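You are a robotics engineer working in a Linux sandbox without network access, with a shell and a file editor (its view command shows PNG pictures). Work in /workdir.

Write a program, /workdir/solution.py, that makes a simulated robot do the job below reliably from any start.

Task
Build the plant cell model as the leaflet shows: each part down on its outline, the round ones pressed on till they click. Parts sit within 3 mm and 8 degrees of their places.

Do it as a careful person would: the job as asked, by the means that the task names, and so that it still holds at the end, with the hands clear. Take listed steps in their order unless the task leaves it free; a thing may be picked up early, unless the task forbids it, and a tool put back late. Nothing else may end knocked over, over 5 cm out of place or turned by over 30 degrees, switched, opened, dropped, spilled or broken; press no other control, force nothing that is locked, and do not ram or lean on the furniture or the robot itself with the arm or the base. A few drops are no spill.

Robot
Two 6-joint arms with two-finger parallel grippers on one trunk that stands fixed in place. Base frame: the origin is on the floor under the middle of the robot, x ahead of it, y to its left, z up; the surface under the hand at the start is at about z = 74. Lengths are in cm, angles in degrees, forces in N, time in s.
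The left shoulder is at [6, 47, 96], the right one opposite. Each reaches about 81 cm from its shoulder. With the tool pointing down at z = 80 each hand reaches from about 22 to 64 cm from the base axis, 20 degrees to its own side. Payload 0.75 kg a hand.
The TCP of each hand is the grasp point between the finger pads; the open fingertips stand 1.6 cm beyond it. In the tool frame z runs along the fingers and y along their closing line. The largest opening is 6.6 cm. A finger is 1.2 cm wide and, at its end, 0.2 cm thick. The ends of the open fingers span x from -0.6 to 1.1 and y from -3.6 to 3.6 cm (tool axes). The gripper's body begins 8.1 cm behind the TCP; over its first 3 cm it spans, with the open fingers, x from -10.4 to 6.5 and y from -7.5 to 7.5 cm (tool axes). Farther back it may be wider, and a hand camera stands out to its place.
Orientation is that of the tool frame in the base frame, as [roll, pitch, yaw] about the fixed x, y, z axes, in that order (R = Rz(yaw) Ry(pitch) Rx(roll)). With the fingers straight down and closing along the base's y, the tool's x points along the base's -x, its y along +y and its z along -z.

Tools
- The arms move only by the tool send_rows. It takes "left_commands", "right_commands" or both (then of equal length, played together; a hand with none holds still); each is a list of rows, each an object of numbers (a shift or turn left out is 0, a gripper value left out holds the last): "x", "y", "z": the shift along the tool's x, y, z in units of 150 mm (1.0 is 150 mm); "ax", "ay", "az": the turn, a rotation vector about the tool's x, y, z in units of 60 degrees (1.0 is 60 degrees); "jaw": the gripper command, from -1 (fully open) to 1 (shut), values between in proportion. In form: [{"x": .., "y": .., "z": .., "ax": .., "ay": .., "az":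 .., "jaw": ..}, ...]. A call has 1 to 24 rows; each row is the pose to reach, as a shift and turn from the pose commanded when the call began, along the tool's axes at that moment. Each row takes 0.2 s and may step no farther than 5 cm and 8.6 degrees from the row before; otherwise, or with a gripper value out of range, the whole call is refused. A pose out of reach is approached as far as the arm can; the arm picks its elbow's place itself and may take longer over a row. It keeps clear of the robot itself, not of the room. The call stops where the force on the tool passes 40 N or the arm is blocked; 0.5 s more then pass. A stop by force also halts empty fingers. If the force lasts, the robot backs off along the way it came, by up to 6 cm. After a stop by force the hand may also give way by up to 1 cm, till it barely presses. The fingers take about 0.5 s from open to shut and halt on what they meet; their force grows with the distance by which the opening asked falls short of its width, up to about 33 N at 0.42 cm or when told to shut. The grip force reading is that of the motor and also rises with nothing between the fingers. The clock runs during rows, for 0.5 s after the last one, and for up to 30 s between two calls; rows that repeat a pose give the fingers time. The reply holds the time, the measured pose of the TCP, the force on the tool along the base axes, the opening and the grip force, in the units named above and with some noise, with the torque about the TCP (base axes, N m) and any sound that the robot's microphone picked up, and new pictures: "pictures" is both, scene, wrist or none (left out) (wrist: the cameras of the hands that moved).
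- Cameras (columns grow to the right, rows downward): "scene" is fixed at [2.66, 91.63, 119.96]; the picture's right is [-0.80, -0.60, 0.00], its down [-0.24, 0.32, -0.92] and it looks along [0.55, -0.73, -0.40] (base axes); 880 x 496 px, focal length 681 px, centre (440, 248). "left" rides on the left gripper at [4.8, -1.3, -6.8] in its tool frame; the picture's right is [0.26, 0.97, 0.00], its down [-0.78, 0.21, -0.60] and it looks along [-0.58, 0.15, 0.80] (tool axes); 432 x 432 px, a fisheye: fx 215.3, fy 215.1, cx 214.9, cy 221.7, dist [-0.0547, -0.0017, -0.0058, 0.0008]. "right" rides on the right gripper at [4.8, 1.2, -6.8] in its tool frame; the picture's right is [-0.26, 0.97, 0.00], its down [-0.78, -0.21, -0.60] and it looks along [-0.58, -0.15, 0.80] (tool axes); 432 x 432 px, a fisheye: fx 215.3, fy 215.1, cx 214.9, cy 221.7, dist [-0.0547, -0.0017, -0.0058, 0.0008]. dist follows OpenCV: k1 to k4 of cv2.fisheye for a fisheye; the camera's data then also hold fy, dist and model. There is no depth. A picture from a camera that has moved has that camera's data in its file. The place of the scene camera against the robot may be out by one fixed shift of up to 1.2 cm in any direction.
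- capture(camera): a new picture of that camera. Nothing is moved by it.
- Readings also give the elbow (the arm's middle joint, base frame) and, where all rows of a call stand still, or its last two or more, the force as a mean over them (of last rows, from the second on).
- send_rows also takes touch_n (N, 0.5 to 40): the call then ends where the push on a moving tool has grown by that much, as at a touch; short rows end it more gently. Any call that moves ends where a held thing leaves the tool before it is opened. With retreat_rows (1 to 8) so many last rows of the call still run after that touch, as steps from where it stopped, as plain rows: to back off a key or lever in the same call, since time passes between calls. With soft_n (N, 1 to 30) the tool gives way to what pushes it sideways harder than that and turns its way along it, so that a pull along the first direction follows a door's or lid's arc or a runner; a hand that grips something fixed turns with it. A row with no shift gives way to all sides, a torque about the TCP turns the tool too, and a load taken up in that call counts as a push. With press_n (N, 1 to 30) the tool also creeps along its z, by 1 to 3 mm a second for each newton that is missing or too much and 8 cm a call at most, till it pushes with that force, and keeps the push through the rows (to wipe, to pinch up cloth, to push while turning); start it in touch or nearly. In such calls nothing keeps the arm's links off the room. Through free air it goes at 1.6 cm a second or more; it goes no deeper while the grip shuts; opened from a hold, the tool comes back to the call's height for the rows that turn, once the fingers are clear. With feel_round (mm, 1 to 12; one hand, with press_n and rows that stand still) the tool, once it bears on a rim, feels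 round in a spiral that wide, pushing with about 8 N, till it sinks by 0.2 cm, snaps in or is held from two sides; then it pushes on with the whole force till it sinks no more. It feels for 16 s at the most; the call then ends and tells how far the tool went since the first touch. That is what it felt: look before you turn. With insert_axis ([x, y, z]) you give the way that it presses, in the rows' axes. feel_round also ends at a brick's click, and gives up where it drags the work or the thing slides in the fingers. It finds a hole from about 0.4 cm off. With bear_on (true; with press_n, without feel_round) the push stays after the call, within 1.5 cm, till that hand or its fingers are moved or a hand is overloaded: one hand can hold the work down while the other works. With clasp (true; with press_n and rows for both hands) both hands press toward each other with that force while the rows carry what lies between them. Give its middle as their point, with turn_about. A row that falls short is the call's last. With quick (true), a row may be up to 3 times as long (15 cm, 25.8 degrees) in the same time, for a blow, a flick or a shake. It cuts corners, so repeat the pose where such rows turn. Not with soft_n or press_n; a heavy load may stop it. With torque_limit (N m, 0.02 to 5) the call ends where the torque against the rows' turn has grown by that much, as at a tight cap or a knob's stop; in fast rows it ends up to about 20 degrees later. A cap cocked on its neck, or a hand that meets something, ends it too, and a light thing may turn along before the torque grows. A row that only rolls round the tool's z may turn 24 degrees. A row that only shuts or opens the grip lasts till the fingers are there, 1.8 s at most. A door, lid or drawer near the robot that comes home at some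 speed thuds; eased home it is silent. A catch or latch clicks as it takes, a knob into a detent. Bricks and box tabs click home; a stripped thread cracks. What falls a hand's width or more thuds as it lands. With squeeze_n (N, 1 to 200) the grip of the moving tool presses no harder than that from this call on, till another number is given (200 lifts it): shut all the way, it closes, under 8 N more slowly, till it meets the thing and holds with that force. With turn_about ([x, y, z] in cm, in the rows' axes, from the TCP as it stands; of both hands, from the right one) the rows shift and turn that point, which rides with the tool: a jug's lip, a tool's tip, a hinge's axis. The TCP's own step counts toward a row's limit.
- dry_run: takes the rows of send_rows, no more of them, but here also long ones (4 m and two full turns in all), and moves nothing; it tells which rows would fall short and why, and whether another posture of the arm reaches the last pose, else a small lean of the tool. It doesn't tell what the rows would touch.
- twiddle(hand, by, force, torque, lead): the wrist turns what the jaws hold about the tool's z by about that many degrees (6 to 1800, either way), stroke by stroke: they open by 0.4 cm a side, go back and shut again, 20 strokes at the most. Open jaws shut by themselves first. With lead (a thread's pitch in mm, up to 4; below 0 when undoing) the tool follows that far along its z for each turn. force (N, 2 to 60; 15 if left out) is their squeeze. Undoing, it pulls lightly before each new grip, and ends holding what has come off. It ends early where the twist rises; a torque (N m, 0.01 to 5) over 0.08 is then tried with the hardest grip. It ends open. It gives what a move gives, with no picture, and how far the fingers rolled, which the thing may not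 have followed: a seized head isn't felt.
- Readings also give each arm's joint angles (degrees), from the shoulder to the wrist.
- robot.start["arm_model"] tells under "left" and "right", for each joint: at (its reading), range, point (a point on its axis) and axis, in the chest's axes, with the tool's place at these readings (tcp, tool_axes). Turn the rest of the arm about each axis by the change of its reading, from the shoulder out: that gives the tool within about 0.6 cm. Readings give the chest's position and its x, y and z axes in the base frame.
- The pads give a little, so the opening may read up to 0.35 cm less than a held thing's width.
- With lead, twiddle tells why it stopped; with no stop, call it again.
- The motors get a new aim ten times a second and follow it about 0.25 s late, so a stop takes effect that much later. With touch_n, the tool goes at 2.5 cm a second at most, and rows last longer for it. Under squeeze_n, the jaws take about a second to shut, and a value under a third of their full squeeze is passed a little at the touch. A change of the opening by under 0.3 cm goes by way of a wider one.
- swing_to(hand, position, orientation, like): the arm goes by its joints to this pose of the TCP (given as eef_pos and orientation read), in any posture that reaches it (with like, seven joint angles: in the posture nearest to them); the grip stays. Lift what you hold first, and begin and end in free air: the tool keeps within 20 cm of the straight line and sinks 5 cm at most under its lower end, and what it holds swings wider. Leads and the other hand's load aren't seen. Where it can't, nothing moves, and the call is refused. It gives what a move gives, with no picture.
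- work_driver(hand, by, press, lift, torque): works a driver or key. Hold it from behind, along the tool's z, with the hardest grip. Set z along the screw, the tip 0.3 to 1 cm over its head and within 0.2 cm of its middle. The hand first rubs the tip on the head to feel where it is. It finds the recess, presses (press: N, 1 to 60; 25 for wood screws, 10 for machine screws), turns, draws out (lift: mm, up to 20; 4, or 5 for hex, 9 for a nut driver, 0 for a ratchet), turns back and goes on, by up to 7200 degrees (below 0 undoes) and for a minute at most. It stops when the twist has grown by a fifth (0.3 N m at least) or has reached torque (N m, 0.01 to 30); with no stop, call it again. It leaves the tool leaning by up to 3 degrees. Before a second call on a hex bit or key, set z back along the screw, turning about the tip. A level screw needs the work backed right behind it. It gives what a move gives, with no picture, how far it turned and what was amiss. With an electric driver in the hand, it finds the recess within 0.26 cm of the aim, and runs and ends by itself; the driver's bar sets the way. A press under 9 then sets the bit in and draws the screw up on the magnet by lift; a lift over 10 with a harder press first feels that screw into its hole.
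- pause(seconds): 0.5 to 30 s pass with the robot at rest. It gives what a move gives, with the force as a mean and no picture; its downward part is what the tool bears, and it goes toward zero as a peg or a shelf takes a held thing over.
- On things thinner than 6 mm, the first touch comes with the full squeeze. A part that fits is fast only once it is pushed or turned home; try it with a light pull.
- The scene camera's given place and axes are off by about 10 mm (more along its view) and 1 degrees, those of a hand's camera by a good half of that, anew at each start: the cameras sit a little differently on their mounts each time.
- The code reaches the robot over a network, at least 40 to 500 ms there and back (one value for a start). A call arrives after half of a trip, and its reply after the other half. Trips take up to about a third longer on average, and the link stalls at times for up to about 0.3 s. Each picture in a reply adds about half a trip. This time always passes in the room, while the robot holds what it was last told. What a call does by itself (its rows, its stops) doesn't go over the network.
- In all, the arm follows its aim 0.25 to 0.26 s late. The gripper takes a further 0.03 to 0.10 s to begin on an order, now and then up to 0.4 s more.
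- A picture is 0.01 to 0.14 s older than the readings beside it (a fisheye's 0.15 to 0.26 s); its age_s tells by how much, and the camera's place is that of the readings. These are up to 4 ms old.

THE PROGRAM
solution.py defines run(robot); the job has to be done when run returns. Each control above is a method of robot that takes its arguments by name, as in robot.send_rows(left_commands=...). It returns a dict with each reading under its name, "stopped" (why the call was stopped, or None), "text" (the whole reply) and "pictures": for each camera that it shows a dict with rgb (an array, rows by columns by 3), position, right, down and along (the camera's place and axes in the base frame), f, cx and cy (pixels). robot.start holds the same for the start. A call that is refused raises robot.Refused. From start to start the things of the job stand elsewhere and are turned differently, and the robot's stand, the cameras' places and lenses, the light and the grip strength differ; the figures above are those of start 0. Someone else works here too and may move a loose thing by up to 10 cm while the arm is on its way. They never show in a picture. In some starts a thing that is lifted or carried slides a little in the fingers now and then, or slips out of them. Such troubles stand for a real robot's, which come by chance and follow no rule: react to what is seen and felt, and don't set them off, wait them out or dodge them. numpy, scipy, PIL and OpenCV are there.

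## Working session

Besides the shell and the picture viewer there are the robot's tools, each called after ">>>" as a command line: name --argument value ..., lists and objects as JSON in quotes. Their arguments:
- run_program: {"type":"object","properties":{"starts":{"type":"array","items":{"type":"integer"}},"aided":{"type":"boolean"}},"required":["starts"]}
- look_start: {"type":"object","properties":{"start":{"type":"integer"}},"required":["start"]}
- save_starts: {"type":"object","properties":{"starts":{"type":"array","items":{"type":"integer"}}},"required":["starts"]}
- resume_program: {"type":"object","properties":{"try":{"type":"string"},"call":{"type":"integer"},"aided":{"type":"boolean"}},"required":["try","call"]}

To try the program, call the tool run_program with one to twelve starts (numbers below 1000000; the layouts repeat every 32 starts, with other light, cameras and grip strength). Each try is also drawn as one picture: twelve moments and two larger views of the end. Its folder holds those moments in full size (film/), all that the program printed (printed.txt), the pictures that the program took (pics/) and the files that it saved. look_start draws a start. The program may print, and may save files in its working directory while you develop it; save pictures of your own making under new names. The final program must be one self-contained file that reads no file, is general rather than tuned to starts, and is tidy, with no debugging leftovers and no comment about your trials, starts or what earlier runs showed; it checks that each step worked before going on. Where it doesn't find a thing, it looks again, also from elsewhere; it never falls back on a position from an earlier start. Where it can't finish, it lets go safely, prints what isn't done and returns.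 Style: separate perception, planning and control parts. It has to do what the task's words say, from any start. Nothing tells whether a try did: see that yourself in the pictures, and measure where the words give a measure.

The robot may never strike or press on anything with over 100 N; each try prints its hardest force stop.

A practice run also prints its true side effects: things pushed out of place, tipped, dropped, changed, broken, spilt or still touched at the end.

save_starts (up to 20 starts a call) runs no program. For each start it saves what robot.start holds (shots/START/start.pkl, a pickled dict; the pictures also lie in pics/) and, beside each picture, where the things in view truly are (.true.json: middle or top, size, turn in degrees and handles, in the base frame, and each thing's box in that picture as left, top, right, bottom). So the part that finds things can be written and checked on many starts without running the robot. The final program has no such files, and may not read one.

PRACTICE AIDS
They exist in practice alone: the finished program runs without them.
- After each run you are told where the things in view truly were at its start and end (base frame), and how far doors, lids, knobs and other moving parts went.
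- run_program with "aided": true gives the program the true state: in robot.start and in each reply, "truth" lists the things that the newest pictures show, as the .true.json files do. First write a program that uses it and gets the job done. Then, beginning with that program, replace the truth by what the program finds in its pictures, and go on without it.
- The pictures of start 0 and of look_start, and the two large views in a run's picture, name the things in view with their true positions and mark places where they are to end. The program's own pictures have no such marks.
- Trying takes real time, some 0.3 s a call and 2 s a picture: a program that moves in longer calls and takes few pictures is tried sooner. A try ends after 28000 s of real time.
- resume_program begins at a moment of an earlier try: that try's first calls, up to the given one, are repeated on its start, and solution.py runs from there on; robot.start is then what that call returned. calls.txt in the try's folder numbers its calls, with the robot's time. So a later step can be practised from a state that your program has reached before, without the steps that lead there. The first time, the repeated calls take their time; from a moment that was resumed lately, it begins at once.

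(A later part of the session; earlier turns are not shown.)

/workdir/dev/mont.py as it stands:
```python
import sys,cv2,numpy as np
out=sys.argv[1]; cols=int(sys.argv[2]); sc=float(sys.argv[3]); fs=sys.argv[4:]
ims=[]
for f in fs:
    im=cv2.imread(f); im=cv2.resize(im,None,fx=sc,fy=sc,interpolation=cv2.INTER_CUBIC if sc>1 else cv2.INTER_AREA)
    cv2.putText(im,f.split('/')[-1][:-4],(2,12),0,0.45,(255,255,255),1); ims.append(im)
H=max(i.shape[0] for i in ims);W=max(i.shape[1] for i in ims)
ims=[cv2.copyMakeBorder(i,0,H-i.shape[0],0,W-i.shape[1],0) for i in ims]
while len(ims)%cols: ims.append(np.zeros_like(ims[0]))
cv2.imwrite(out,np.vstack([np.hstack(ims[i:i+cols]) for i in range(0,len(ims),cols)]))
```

>>> run_program --starts '[237,238,240,241,242,243,244,245]'

```text
start 237: the program ran to its end; ended at 1008 s after 483 calls; force stops 0; side effects: none; picture: runs/037_start237/film.png
truly, at the start (base frame, cm): cell base middle [49.4, 0.9, 75.3], turned -89.0 degrees; blue vacuole middle [60.1, -21.5, 75.9], turned -103.0 degrees; green chloroplast middle [29.7, -31.1, 74.9], turned -68.0 degrees; green chloroplast middle [37.7, 45.0, 74.9], turned 63.0 degrees; green chloroplast middle [49.6, -44.6, 74.9], turned -16.0 degrees; orange mitochondrion middle [27.8, 30.7, 74.9], turned 142.0 degrees; orange mitochondrion middle [39.2, -41.2, 74.9], turned 130.0 degrees; orange mitochondrion middle [58.3, 35.4, 75.5], turned 110.0 degrees; pink golgi body middle [59.3, -33.1, 75.5], turned 74.0 degrees; teal reticulum middle [58.5, 27.6, 75.5], turned 87.0 degrees; yellow reticulum middle [43.2, 45.2, 74.9], turned -21.0 degrees; purple nucleus middle [52.4, 32.9, 76.0], turned -177.0 degrees; red vesicle middle [66.3, 34.0, 74.9],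 turned 166.0 degrees; red vesicle middle [54.8, -31.3, 75.5], turned 80.0 degrees; white starch grain middle [49.9, -22.1, 75.6], turned -114.0 degrees; black nucleolus middle [29.6, 11.3, 74.8], turned 140.0 degrees
truly, at the end (base frame, cm): cell base middle [37.6, 1.3, 75.3], turned -89.0 degrees; blue vacuole middle [37.8, -1.9, 77.3], turned -88.0 degrees; green chloroplast middle [44.4, -6.4, 76.9], turned 77.0 degrees; green chloroplast middle [45.0, 5.6, 76.9], turned 99.0 degrees; green chloroplast middle [37.9, -10.0, 76.9], turned 1.0 degrees; orange mitochondrion middle [44.6, 11.4, 76.9], turned 121.0 degrees; orange mitochondrion middle [31.0, -6.1, 76.9], turned -100.0 degrees; orange mitochondrion middle [44.1, -0.4, 76.9], turned 111.0 degrees; pink golgi body middle [31.0, 0.3, 76.9], turned 102.0 degrees; teal reticulum middle [33.8, 9.9, 76.9], turned -97.0 degrees; yellow reticulum middle [29.8, 7.6, 76.9], turned -89.0 degrees; purple nucleus middle [39.2, 9.9, 77.5], turned 59.0 degrees; red vesicle middle [33.3, 4.6, 76.9], turned 88.0 degrees; red vesicle middle [32.4, -9.9, 76.9], turned 94.0 degrees; white starch grain middle [41.1, 4.9, 77.0], turned -52.0 degrees; black nucleolus middle [39.2, 9.9, 79.1], turned -17.0 degrees

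start 238: the program ran to its end; ended at 780 s after 453 calls; force stops 0; side effects: none; picture: runs/037_start238/film.png
truly, at the start (base frame, cm): cell base middle [52.8, 7.4, 75.3], turned -89.0 degrees; blue vacuole middle [43.6, -18.3, 75.9], turned 90.0 degrees; green chloroplast middle [35.1, -13.6, 74.9], turned -120.0 degrees; green chloroplast middle [74.0, 34.7, 74.9], turned 64.0 degrees; green chloroplast middle [39.1, -34.3, 74.9], turned 130.0 degrees; orange mitochondrion middle [32.7, 31.6, 74.9], turned -10.0 degrees; orange mitochondrion middle [60.0, -40.2, 74.9], turned 102.0 degrees; orange mitochondrion middle [48.9, 43.2, 75.5], turned 103.0 degrees; pink golgi body middle [50.4, -19.8, 75.5], turned -89.0 degrees; teal reticulum middle [52.8, 31.6, 75.5], turned -103.0 degrees; yellow reticulum middle [23.5, 32.1, 74.9], turned -22.0 degrees; purple nucleus middle [35.0, 14.5, 75.4], turned 128.0 degrees; red vesicle middle [60.9, 34.6, 75.5], turned 157.0 degrees; red vesicle middle [29.1, -18.2, 74.9], turned -116.0 degrees; white starch grain middle [48.7, -35.9, 75.0], turned -38.0 degrees; black nucleolus middle [61.5, 25.6, 74.8], turned -140.0 degrees
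truly, at the end (base frame, cm): cell base middle [37.2, 7.6, 75.3], turned -89.0 degrees; blue vacuole middle [37.4, 4.4, 77.3], turned 91.0 degrees; green chloroplast middle [37.5, -3.7, 76.9], turned -179.0 degrees; green chloroplast middle [44.7, 11.9, 76.9], turned -81.0 degrees; green chloroplast middle [44.0, -0.1, 76.9], turned 76.0 degrees; orange mitochondrion middle [44.2, 17.8, 76.9], turned -59.0 degrees; orange mitochondrion middle [30.6, 0.3, 76.9], turned -101.0 degrees; orange mitochondrion middle [43.7, 5.9, 76.9], turned 111.0 degrees; pink golgi body middle [30.7, 6.7, 76.9], turned -79.0 degrees; teal reticulum middle [33.5, 16.3, 76.9], turned 83.0 degrees; yellow reticulum middle [29.4, 14.0, 76.9], turned -89.0 degrees; purple nucleus middle [38.8, 16.2, 77.5], turned -168.0 degrees; red vesicle middle [33.0, 10.9, 76.9], turned 69.0 degrees; red vesicle middle [31.9, -3.5, 76.9], turned -131.0 degrees; white starch grain middle [40.7, 11.3, 77.0], turned 102.0 degrees; black nucleolus middle [38.8, 16.2, 79.1], turned 82.0 degrees

start 240: the program ran to its end; ended at 1060 s after 500 calls; force stops 0; side effects: none; picture: runs/037_start240/film.png
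truly, at the start (base frame, cm): cell base middle [44.9, -4.8, 75.3], turned -174.0 degrees; blue vacuole middle [57.0, -41.5, 75.9], turned -5.0 degrees; green chloroplast middle [23.1, -39.3, 74.9], turned 97.0 degrees; green chloroplast middle [70.3, 19.8, 74.9], turned -46.0 degrees; green chloroplast middle [42.8, -22.1, 74.9], turned -76.0 degrees; orange mitochondrion middle [47.5, 14.6, 75.5], turned 49.0 degrees; orange mitochondrion middle [43.9, -32.4, 75.5], turned 173.0 degrees; orange mitochondrion middle [41.7, 28.7, 75.5], turned 123.0 degrees; pink golgi body middle [26.5, -28.1, 74.9], turned -146.0 degrees; teal reticulum middle [70.5, 30.0, 74.9], turned 41.0 degrees; yellow reticulum middle [32.6, 28.0, 74.9], turned -40.0 degrees; purple nucleus middle [55.7, 21.0, 76.0], turned 148.0 degrees; red vesicle middle [41.1, 16.1, 75.5], turned 39.0 degrees; red vesicle middle [63.7, -23.9, 74.9], turned -45.0 degrees; white starch grain middle [35.6, -46.7, 75.0], turned -37.0 degrees; black nucleolus middle [48.2, 24.7, 75.4], turned 158.0 degrees
truly, at the end (base frame, cm): cell base middle [40.2, -5.3, 75.3], turned -176.0 degrees; blue vacuole middle [37.0, -5.4, 77.3], turned 4.0 degrees; green chloroplast middle [32.9, -12.4, 76.9], turned 169.0 degrees; green chloroplast middle [28.9, -6.1, 76.9], turned -86.0 degrees; green chloroplast middle [44.9, -12.5, 76.9], turned -168.0 degrees; orange mitochondrion middle [50.6, -11.8, 76.9], turned -146.0 degrees; orange mitochondrion middle [38.8, -11.8, 76.9], turned -156.0 degrees; orange mitochondrion middle [32.5, 1.0, 76.9], turned 172.0 degrees; pink golgi body middle [38.9, 1.3, 76.9], turned 14.0 degrees; teal reticulum middle [48.7, -1.2, 76.9], turned 176.0 degrees; yellow reticulum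 middle [46.2, 2.8, 76.9], turned -176.0 degrees; purple nucleus middle [48.9, -6.5, 77.5], turned -160.0 degrees; red vesicle middle [28.8, -0.6, 76.9], turned 180.0 degrees; red vesicle middle [43.3, -0.9, 76.9], turned -68.0 degrees; white starch grain middle [44.0, -8.7, 77.0], turned 29.0 degrees; black nucleolus middle [48.9, -6.5, 79.1], turned -137.0 degrees

start 241: the program ran to its end; ended at 917 s after 537 calls; force stops 0; side effects: none; picture: runs/037_start241/film.png
truly, at the start (base frame, cm): cell base middle [52.7, -15.5, 75.3], turned -88.0 degrees; blue vacuole middle [36.3, -51.7, 75.3], turned -94.0 degrees; green chloroplast middle [53.7, -61.9, 74.9], turned 177.0 degrees; green chloroplast middle [27.8, -2.0, 74.9], turned 50.0 degrees; green chloroplast middle [55.0, -53.9, 75.5], turned 23.0 degrees; orange mitochondrion middle [68.8, 14.5, 74.9], turned 65.0 degrees; orange mitochondrion middle [35.1, -34.8, 74.9], turned 73.0 degrees; orange mitochondrion middle [34.9, 7.5, 74.9], turned 70.0 degrees; pink golgi body middle [63.0, -61.9, 74.9], turned -24.0 degrees; teal reticulum middle [52.1, 5.1, 75.5], turned 7.0 degrees; yellow reticulum middle [27.9, 10.6, 74.9], turned -169.0 degrees; purple nucleus middle [49.4, 12.5, 76.0], turned 43.0 degrees; red vesicle middle [34.7, 12.2, 74.9], turned 140.0 degrees; red vesicle middle [43.4, -62.4, 74.9], turned -54.0 degrees; white starch grain middle [43.5, -34.6, 75.0], turned 80.0 degrees; black nucleolus middle [43.6, 20.5, 75.4], turned 5.0 degrees
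truly, at the end (base frame, cm): cell base middle [33.4, -17.2, 75.3], turned -88.0 degrees; blue vacuole middle [33.6, -20.3, 77.3], turned 93.0 degrees; green chloroplast middle [40.3, -24.7, 76.9], turned -103.0 degrees; green chloroplast middle [33.9, -28.5, 76.9], turned 2.0 degrees; green chloroplast middle [40.7, -12.6, 76.9], turned 100.0 degrees; orange mitochondrion middle [26.9, -24.6, 76.9], turned 80.0 degrees; orange mitochondrion middle [39.9, -18.7, 76.9], turned -68.0 degrees; orange mitochondrion middle [40.2, -6.9, 76.9], turned 124.0 degrees; pink golgi body middle [26.8, -18.2, 76.9], turned 103.0 degrees; teal reticulum middle [29.5, -8.5, 76.9], turned -96.0 degrees; yellow reticulum middle [25.4, -10.9, 76.9], turned -88.0 degrees; purple nucleus middle [34.8, -8.5, 77.5], turned 24.0 degrees; red vesicle middle [29.1, -13.9, 76.9], turned -146.0 degrees; red vesicle middle [28.3, -28.4, 76.9], turned 3.0 degrees; white starch grain middle [36.8, -13.4, 77.0], turned 158.0 degrees; black nucleolus middle [34.8, -8.5, 79.1], turned -128.0 degrees

start 242: the program ran to its end; ended at 832 s after 532 calls; force stops 0; side effects: none; picture: runs/037_start242/film.png
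truly, at the start (base frame, cm): cell base middle [51.0, -2.0, 75.3], turned -90.0 degrees; blue vacuole middle [57.0, -36.5, 75.9], turned -5.0 degrees; green chloroplast middle [60.7, -19.6, 74.9], turned 179.0 degrees; green chloroplast middle [70.0, 28.6, 74.9], turned 27.0 degrees; green chloroplast middle [30.5, -21.5, 74.9], turned 60.0 degrees; orange mitochondrion middle [46.9, 34.0, 75.5], turned -134.0 degrees; orange mitochondrion middle [48.8, -31.3, 75.5], turned 57.0 degrees; orange mitochondrion middle [64.8, 15.1, 74.9], turned 0.0 degrees; pink golgi body middle [34.0, -2.3, 74.9], turned -86.0 degrees; teal reticulum middle [32.6, 28.3, 74.9], turned 92.0 degrees; yellow reticulum middle [45.9, 28.3, 75.5], turned 39.0 degrees; purple nucleus middle [43.8, 45.2, 75.4], turned 156.0 degrees; red vesicle middle [58.2, 28.4, 75.5], turned 98.0 degrees; red vesicle middle [34.6, -45.2, 74.9], turned -35.0 degrees; white starch grain middle [58.6, -26.9, 75.6], turned -68.0 degrees; black nucleolus middle [48.6, 20.2, 75.4], turned 69.0 degrees
truly, at the end (base frame, cm): cell base middle [37.0, -2.6, 75.3], turned -91.0 degrees; blue vacuole middle [37.1, -5.8, 77.3], turned 89.0 degrees; green chloroplast middle [36.8, -13.9, 76.9], turned 179.0 degrees; green chloroplast middle [44.7, 1.4, 76.9], turned -83.0 degrees; green chloroplast middle [43.4, -10.6, 76.9], turned 74.0 degrees; orange mitochondrion middle [44.5, 7.2, 76.9], turned -62.0 degrees; orange mitochondrion middle [30.1, -9.6, 76.9], turned 77.0 degrees; orange mitochondrion middle [43.4, -4.6, 76.9], turned -72.0 degrees; pink golgi body middle [30.5, -3.2, 76.9], turned -81.0 degrees; teal reticulum middle [33.7, 6.3, 76.9], turned 80.0 degrees; yellow reticulum middle [29.5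, 4.2, 76.9], turned -92.0 degrees; purple nucleus middle [39.1, 6.0, 77.5], turned 175.0 degrees; red vesicle middle [32.9, 0.9, 76.9], turned -78.0 degrees; red vesicle middle [31.3, -13.5, 76.9], turned -21.0 degrees; white starch grain middle [40.7, 0.9, 77.0], turned -40.0 degrees; black nucleolus middle [39.1, 6.0, 79.1], turned -62.0 degrees

start 243: the program ran to its end; ended at 953 s after 531 calls; force stops 0; side effects: none; picture: runs/037_start243/film.png
truly, at the start (base frame, cm): cell base middle [52.1, -6.6, 75.3], turned -87.0 degrees; blue vacuole middle [59.9, -39.6, 75.9], turned -46.0 degrees; green chloroplast middle [63.4, -51.1, 74.9], turned -159.0 degrees; green chloroplast middle [71.1, 22.3, 74.9], turned 47.0 degrees; green chloroplast middle [29.0, -38.4, 74.9], turned -62.0 degrees; orange mitochondrion middle [33.0, 17.8, 74.9], turned -147.0 degrees; orange mitochondrion middle [33.8, -31.0, 74.9], turned -24.0 degrees; orange mitochondrion middle [47.5, 35.4, 74.9], turned 0.0 degrees; pink golgi body middle [44.1, -40.9, 75.5], turned -161.0 degrees; teal reticulum middle [73.6, 34.4, 74.9], turned 120.0 degrees; yellow reticulum middle [47.6, 21.7, 75.5], turned 93.0 degrees; purple nucleus middle [60.1, 14.9, 76.0], turned 158.0 degrees; red vesicle middle [41.1, 13.9, 75.5], turned 41.0 degrees; red vesicle middle [55.4, -28.9, 75.5], turned 115.0 degrees; white starch grain middle [36.1, -6.7, 75.0], turned -70.0 degrees; black nucleolus middle [31.6, -9.2, 74.8], turned 12.0 degrees
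truly, at the end (base frame, cm): cell base middle [39.7, -4.7, 75.3], turned -88.0 degrees; blue vacuole middle [39.9, -7.9, 77.3], turned -88.0 degrees; green chloroplast middle [46.5, -12.3, 76.9], turned -103.0 degrees; green chloroplast middle [47.1, -0.3, 76.9], turned -81.0 degrees; green chloroplast middle [40.0, -16.0, 76.9], turned 2.0 degrees; orange mitochondrion middle [46.1, -6.4, 76.9], turned -68.0 degrees; orange mitochondrion middle [33.1, -12.1, 76.9], turned 80.0 degrees; orange mitochondrion middle [46.6, 5.5, 76.9], turned -59.0 degrees; pink golgi body middle [33.2, -5.7, 76.9], turned -78.0 degrees; teal reticulum middle [35.8, 4.0, 76.9], turned -97.0 degrees; yellow reticulum middle [31.8, 1.6, 76.9], turned 92.0 degrees; purple nucleus middle [41.2, 3.9, 77.5], turned 131.0 degrees; red vesicle middle [35.4, -1.5, 76.9], turned 134.0 degrees; red vesicle middle [34.5, -15.9, 76.9], turned -7.0 degrees; white starch grain middle [43.2, -1.0, 77.0], turned 66.0 degrees; black nucleolus middle [41.2, 3.9, 79.1], turned 13.0 degrees

start 244: the program ran to its end; ended at 970 s after 442 calls; force stops 0; side effects: none; picture: runs/037_start244/film.png
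truly, at the start (base frame, cm): cell base middle [52.7, 4.1, 75.3], turned -96.0 degrees; blue vacuole middle [56.1, -27.9, 75.9], turned 158.0 degrees; green chloroplast middle [34.6, -27.3, 74.9], turned 178.0 degrees; green chloroplast middle [32.1, -3.5, 74.9], turned 136.0 degrees; green chloroplast middle [55.2, -18.4, 75.5], turned -124.0 degrees; orange mitochondrion middle [33.5, 18.0, 74.9], turned -31.0 degrees; orange mitochondrion middle [42.9, -26.3, 75.5], turned -80.0 degrees; orange mitochondrion middle [61.5, 34.8, 75.5], turned -91.0 degrees; pink golgi body middle [48.7, -18.0, 75.5], turned 13.0 degrees; teal reticulum middle [23.0, 28.8, 74.9], turned -160.0 degrees; yellow reticulum middle [75.2, 31.0, 74.9], turned -30.0 degrees; purple nucleus middle [59.6, 26.5, 76.0], turned -45.0 degrees; red vesicle middle [28.8, 37.5, 74.9], turned 31.0 degrees; red vesicle middle [63.3, -39.9, 74.9], turned 63.0 degrees; white starch grain middle [31.1, -18.1, 75.0], turned 38.0 degrees; black nucleolus middle [54.3, 33.5, 75.4], turned 58.0 degrees
truly, at the end (base frame, cm): cell base middle [37.6, 4.7, 75.3], turned -96.0 degrees; blue vacuole middle [37.3, 1.5, 77.3], turned -96.0 degrees; green chloroplast middle [36.4, -6.6, 76.9], turned 174.0 degrees; green chloroplast middle [45.5, 8.0, 76.9], turned 92.0 degrees; green chloroplast middle [43.3, -3.8, 76.9], turned -111.0 degrees; orange mitochondrion middle [45.8, 13.9, 76.9], turned -66.0 degrees; orange mitochondrion middle [30.1, -1.7, 76.9], turned -108.0 degrees; orange mitochondrion middle [43.8, 2.2, 76.9], turned -76.0 degrees; pink golgi body middle [30.9, 4.6, 76.9], turned 94.0 degrees; teal reticulum middle [34.9, 13.8, 76.9], turned 76.0 degrees; yellow reticulum middle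 [30.6, 12.0, 76.9], turned 84.0 degrees; purple nucleus middle [40.3, 13.0, 77.5], turned -52.0 degrees; red vesicle middle [33.8, 8.5, 76.9], turned -15.0 degrees; red vesicle middle [30.9, -5.7, 76.9], turned 102.0 degrees; white starch grain middle [41.5, 7.9, 77.0], turned -42.0 degrees; black nucleolus middle [40.3, 13.0, 79.1], turned 127.0 degrees

start 245: the program ran to its end; ended at 1244 s after 591 calls; force stops 0; side effects: none; picture: runs/037_start245/film.png
truly, at the start (base frame, cm): cell base middle [52.0, -6.1, 75.3], turned -91.0 degrees; blue vacuole middle [52.5, -40.5, 75.9], turned -108.0 degrees; green chloroplast middle [31.4, -26.8, 74.9], turned 45.0 degrees; green chloroplast middle [36.5, 6.1, 74.9], turned 49.0 degrees; green chloroplast middle [56.1, -27.7, 75.5], turned -180.0 degrees; orange mitochondrion middle [41.6, 29.4, 75.5], turned 39.0 degrees; orange mitochondrion middle [49.6, -31.8, 75.5], turned 94.0 degrees; orange mitochondrion middle [30.4, 25.7, 74.9], turned 100.0 degrees; pink golgi body middle [35.2, -39.2, 74.9], turned -82.0 degrees; teal reticulum middle [37.5, 38.9, 74.9], turned 165.0 degrees; yellow reticulum middle [60.1, 18.3, 75.5], turned 169.0 degrees; purple nucleus middle [33.4, 13.2, 75.4], turned -7.0 degrees; red vesicle middle [51.8, 16.2, 75.5], turned 78.0 degrees; red vesicle middle [30.8, -6.3, 74.9], turned 167.0 degrees; white starch grain middle [35.7, -16.2, 75.0], turned -57.0 degrees; black nucleolus middle [35.4, 1.1, 74.8], turned 163.0 degrees
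truly, at the end (base frame, cm): cell base middle [37.4, -6.5, 75.3], turned -91.0 degrees; blue vacuole middle [37.3, -9.6, 77.3], turned -91.0 degrees; green chloroplast middle [45.0, -2.5, 76.9], turned -83.0 degrees; green chloroplast middle [37.1, -17.7, 76.9], turned -1.0 degrees; green chloroplast middle [43.8, -14.4, 76.9], turned -106.0 degrees; orange mitochondrion middle [30.4, -13.5, 76.9], turned -103.0 degrees; orange mitochondrion middle [43.7, -8.4, 76.9], turned -71.0 degrees; orange mitochondrion middle [44.8, 3.3, 76.9], turned 118.0 degrees; pink golgi body middle [30.8, -7.1, 76.9], turned -81.0 degrees; teal reticulum middle [34.0, 2.4, 76.9], turned 80.0 degrees; yellow reticulum middle [29.8, 0.3, 76.9], turned 88.0 degrees; purple nucleus middle [39.4, 2.1, 77.5], turned -172.0 degrees; red vesicle middle [33.3, -3.0, 76.9], turned 47.0 degrees; red vesicle middle [31.6, -17.3, 76.9], turned -60.0 degrees; white starch grain middle [41.1, -3.0, 77.0], turned -39.0 degrees; black nucleolus middle [39.4, 2.1, 79.1], turned -3.0 degrees
```

```bash
cd /workdir; cmp solution.py dev/final_035.py && echo same; cat runs/037_*/printed.txt | head; python3 dev/mont.py v/ends.png 4 0.5 $(for d in runs/037_*; do ls $d/film/11_*.png; done); grep -c DROPPED runs/034_*/log.txt | awk -F: '{s+=$2; n+=($2>0)} END {print "injected drops", s, "in", n, "runs"}'; cd dev; python3 chk.py <<'E'
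237: 37.6 1.3 -89|37.8 -1.9 77.3 -88,44.4 -6.4 76.9 77,45.0 5.6 76.9 99,37.9 -10.0 76.9 1,44.6 11.4 76.9 121,31.0 -6.1 76.9 -100,44.1 -0.4 76.9 111,31.0 0.3 76.9 102,33.8 9.9 76.9 -97,29.8 7.6 76.9 -89,39.2 9.9 77.5 59,33.3 4.6 76.9 88,32.4 -9.9 76.9 94,41.1 4.9 77.0 -52,39.2 9.9 79.1 -17
238: 37.2 7.6 -89|37.4 4.4 77.3 91,37.5 -3.7 76.9 -179,44.7 11.9 76.9 -81,44.0 -0.1 76.9 76,44.2 17.8 76.9 -59,30.6 0.3 76.9 -101,43.7 5.9 76.9 111,30.7 6.7 76.9 -79,33.5 16.3 76.9 83,29.4 14.0 76.9 -89,38.8 16.2 77.5 -168,33.0 10.9 76.9 69,31.9 -3.5 76.9 -131,40.7 11.3 77.0 102,38.8 16.2 79.1 82
240: 40.2 -5.3 -176|37.0 -5.4 77.3 4,32.9 -12.4 76.9 169,28.9 -6.1 76.9 -86,44.9 -12.5 76.9 -168,50.6 -11.8 76.9 -146,38.8 -11.8 76.9 -156,32.5 1.0 76.9 172,38.9 1.3 76.9 14,48.7 -1.2 76.9 176,46.2 2.8 76.9 -176,48.9 -6.5 77.5 -160,28.8 -0.6 76.9 180,43.3 -0.9 76.9 -68,44.0 -8.7 77.0 29,48.9 -6.5 79.1 -137
241: 33.4 -17.2 -88|33.6 -20.3 77.3 93,40.3 -24.7 76.9 -103,33.9 -28.5 76.9 2,40.7 -12.6 76.9 100,26.9 -24.6 76.9 80,39.9 -18.7 76.9 -68,40.2 -6.9 76.9 124,26.8 -18.2 76.9 103,29.5 -8.5 76.9 -96,25.4 -10.9 76.9 -88,34.8 -8.5 77.5 24,29.1 -13.9 76.9 -146,28.3 -28.4 76.9 3,36.8 -13.4 77.0 158,34.8 -8.5 79.1 -128
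242: 37.0 -2.6 -91|37.1 -5.8 77.3 89,36.8 -13.9 76.9 179,44.7 1.4 76.9 -83,43.4 -10.6 76.9 74,44.5 7.2 76.9 -62,30.1 -9.6 76.9 77,43.4 -4.6 76.9 -72,30.5 -3.2 76.9 -81,33.7 6.3 76.9 80,29.5 4.2 76.9 -92,39.1 6.0 77.5 175,32.9 0.9 76.9 -78,31.3 -13.5 76.9 -21,40.7 0.9 77.0 -40,39.1 6.0 79.1 -62
243: 39.7 -4.7 -88|39.9 -7.9 77.3 -88,46.5 -12.3 76.9 -103,47.1 -0.3 76.9 -81,40.0 -16.0 76.9 2,46.1 -6.4 76.9 -68,33.1 -12.1 76.9 80,46.6 5.5 76.9 -59,33.2 -5.7 76.9 -78,35.8 4.0 76.9 -97,31.8 1.6 76.9 92,41.2 3.9 77.5 131,35.4 -1.5 76.9 134,34.5 -15.9 76.9 -7,43.2 -1.0 77.0 66,41.2 3.9 79.1 13
244: 37.6 4.7 -96|37.3 1.5 77.3 -96,36.4 -6.6 76.9 174,45.5 8.0 76.9 92,43.3 -3.8 76.9 -111,45.8 13.9 76.9 -66,30.1 -1.7 76.9 -108,43.8 2.2 76.9 -76,30.9 4.6 76.9 94,34.9 13.8 76.9 76,30.6 12.0 76.9 84,40.3 13.0 77.5 -52,33.8 8.5 76.9 -15,30.9 -5.7 76.9 102,41.5 7.9 77.0 -42,40.3 13.0 79.1 127
245: 37.4 -6.5 -91|37.3 -9.6 77.3 -91,45.0 -2.5 76.9 -83,37.1 -17.7 76.9 -1,43.8 -14.4 76.9 -106,30.4 -13.5 76.9 -103,43.7 -8.4 76.9 -71,44.8 3.3 76.9 118,30.8 -7.1 76.9 -81,34.0 2.4 76.9 80,29.8 0.3 76.9 88,39.4 2.1 77.5 -172,33.3 -3.0 76.9 47,31.6 -17.3 76.9 -60,41.1 -3.0 77.0 -39,39.4 2.1 79.1 -3
E
```

```text
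same
injected drops 31 in 12 runs
237 OK  worst 1.7 mm (yel), 1 deg, dz 0 mm
238 OK  worst 1.4 mm (vac), 0 deg, dz 0 mm
240 OK  worst 1.2 mm (vac), 0 deg, dz 0 mm
241 OK  worst 1.5 mm (chl), 2 deg, dz 0 mm
242 OK  worst 1.6 mm (vac), 1 deg, dz 0 mm
243 OK  worst 1.4 mm (mit), 1 deg, dz 0 mm
244 OK  worst 0.9 mm (chl), 0 deg, dz 0 mm
245 OK  worst 1.5 mm (ves), 1 deg, dz 0 mm
```

View /workdir/v/ends.png

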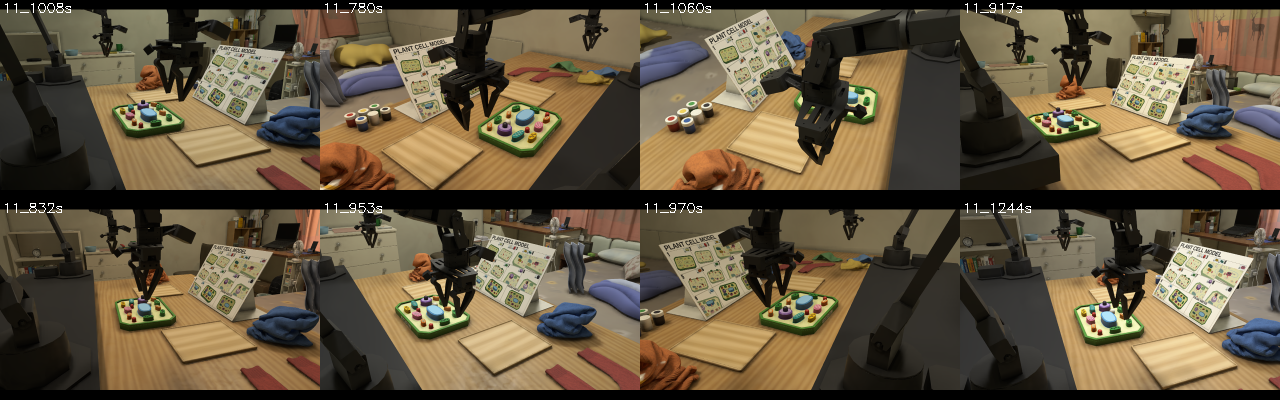

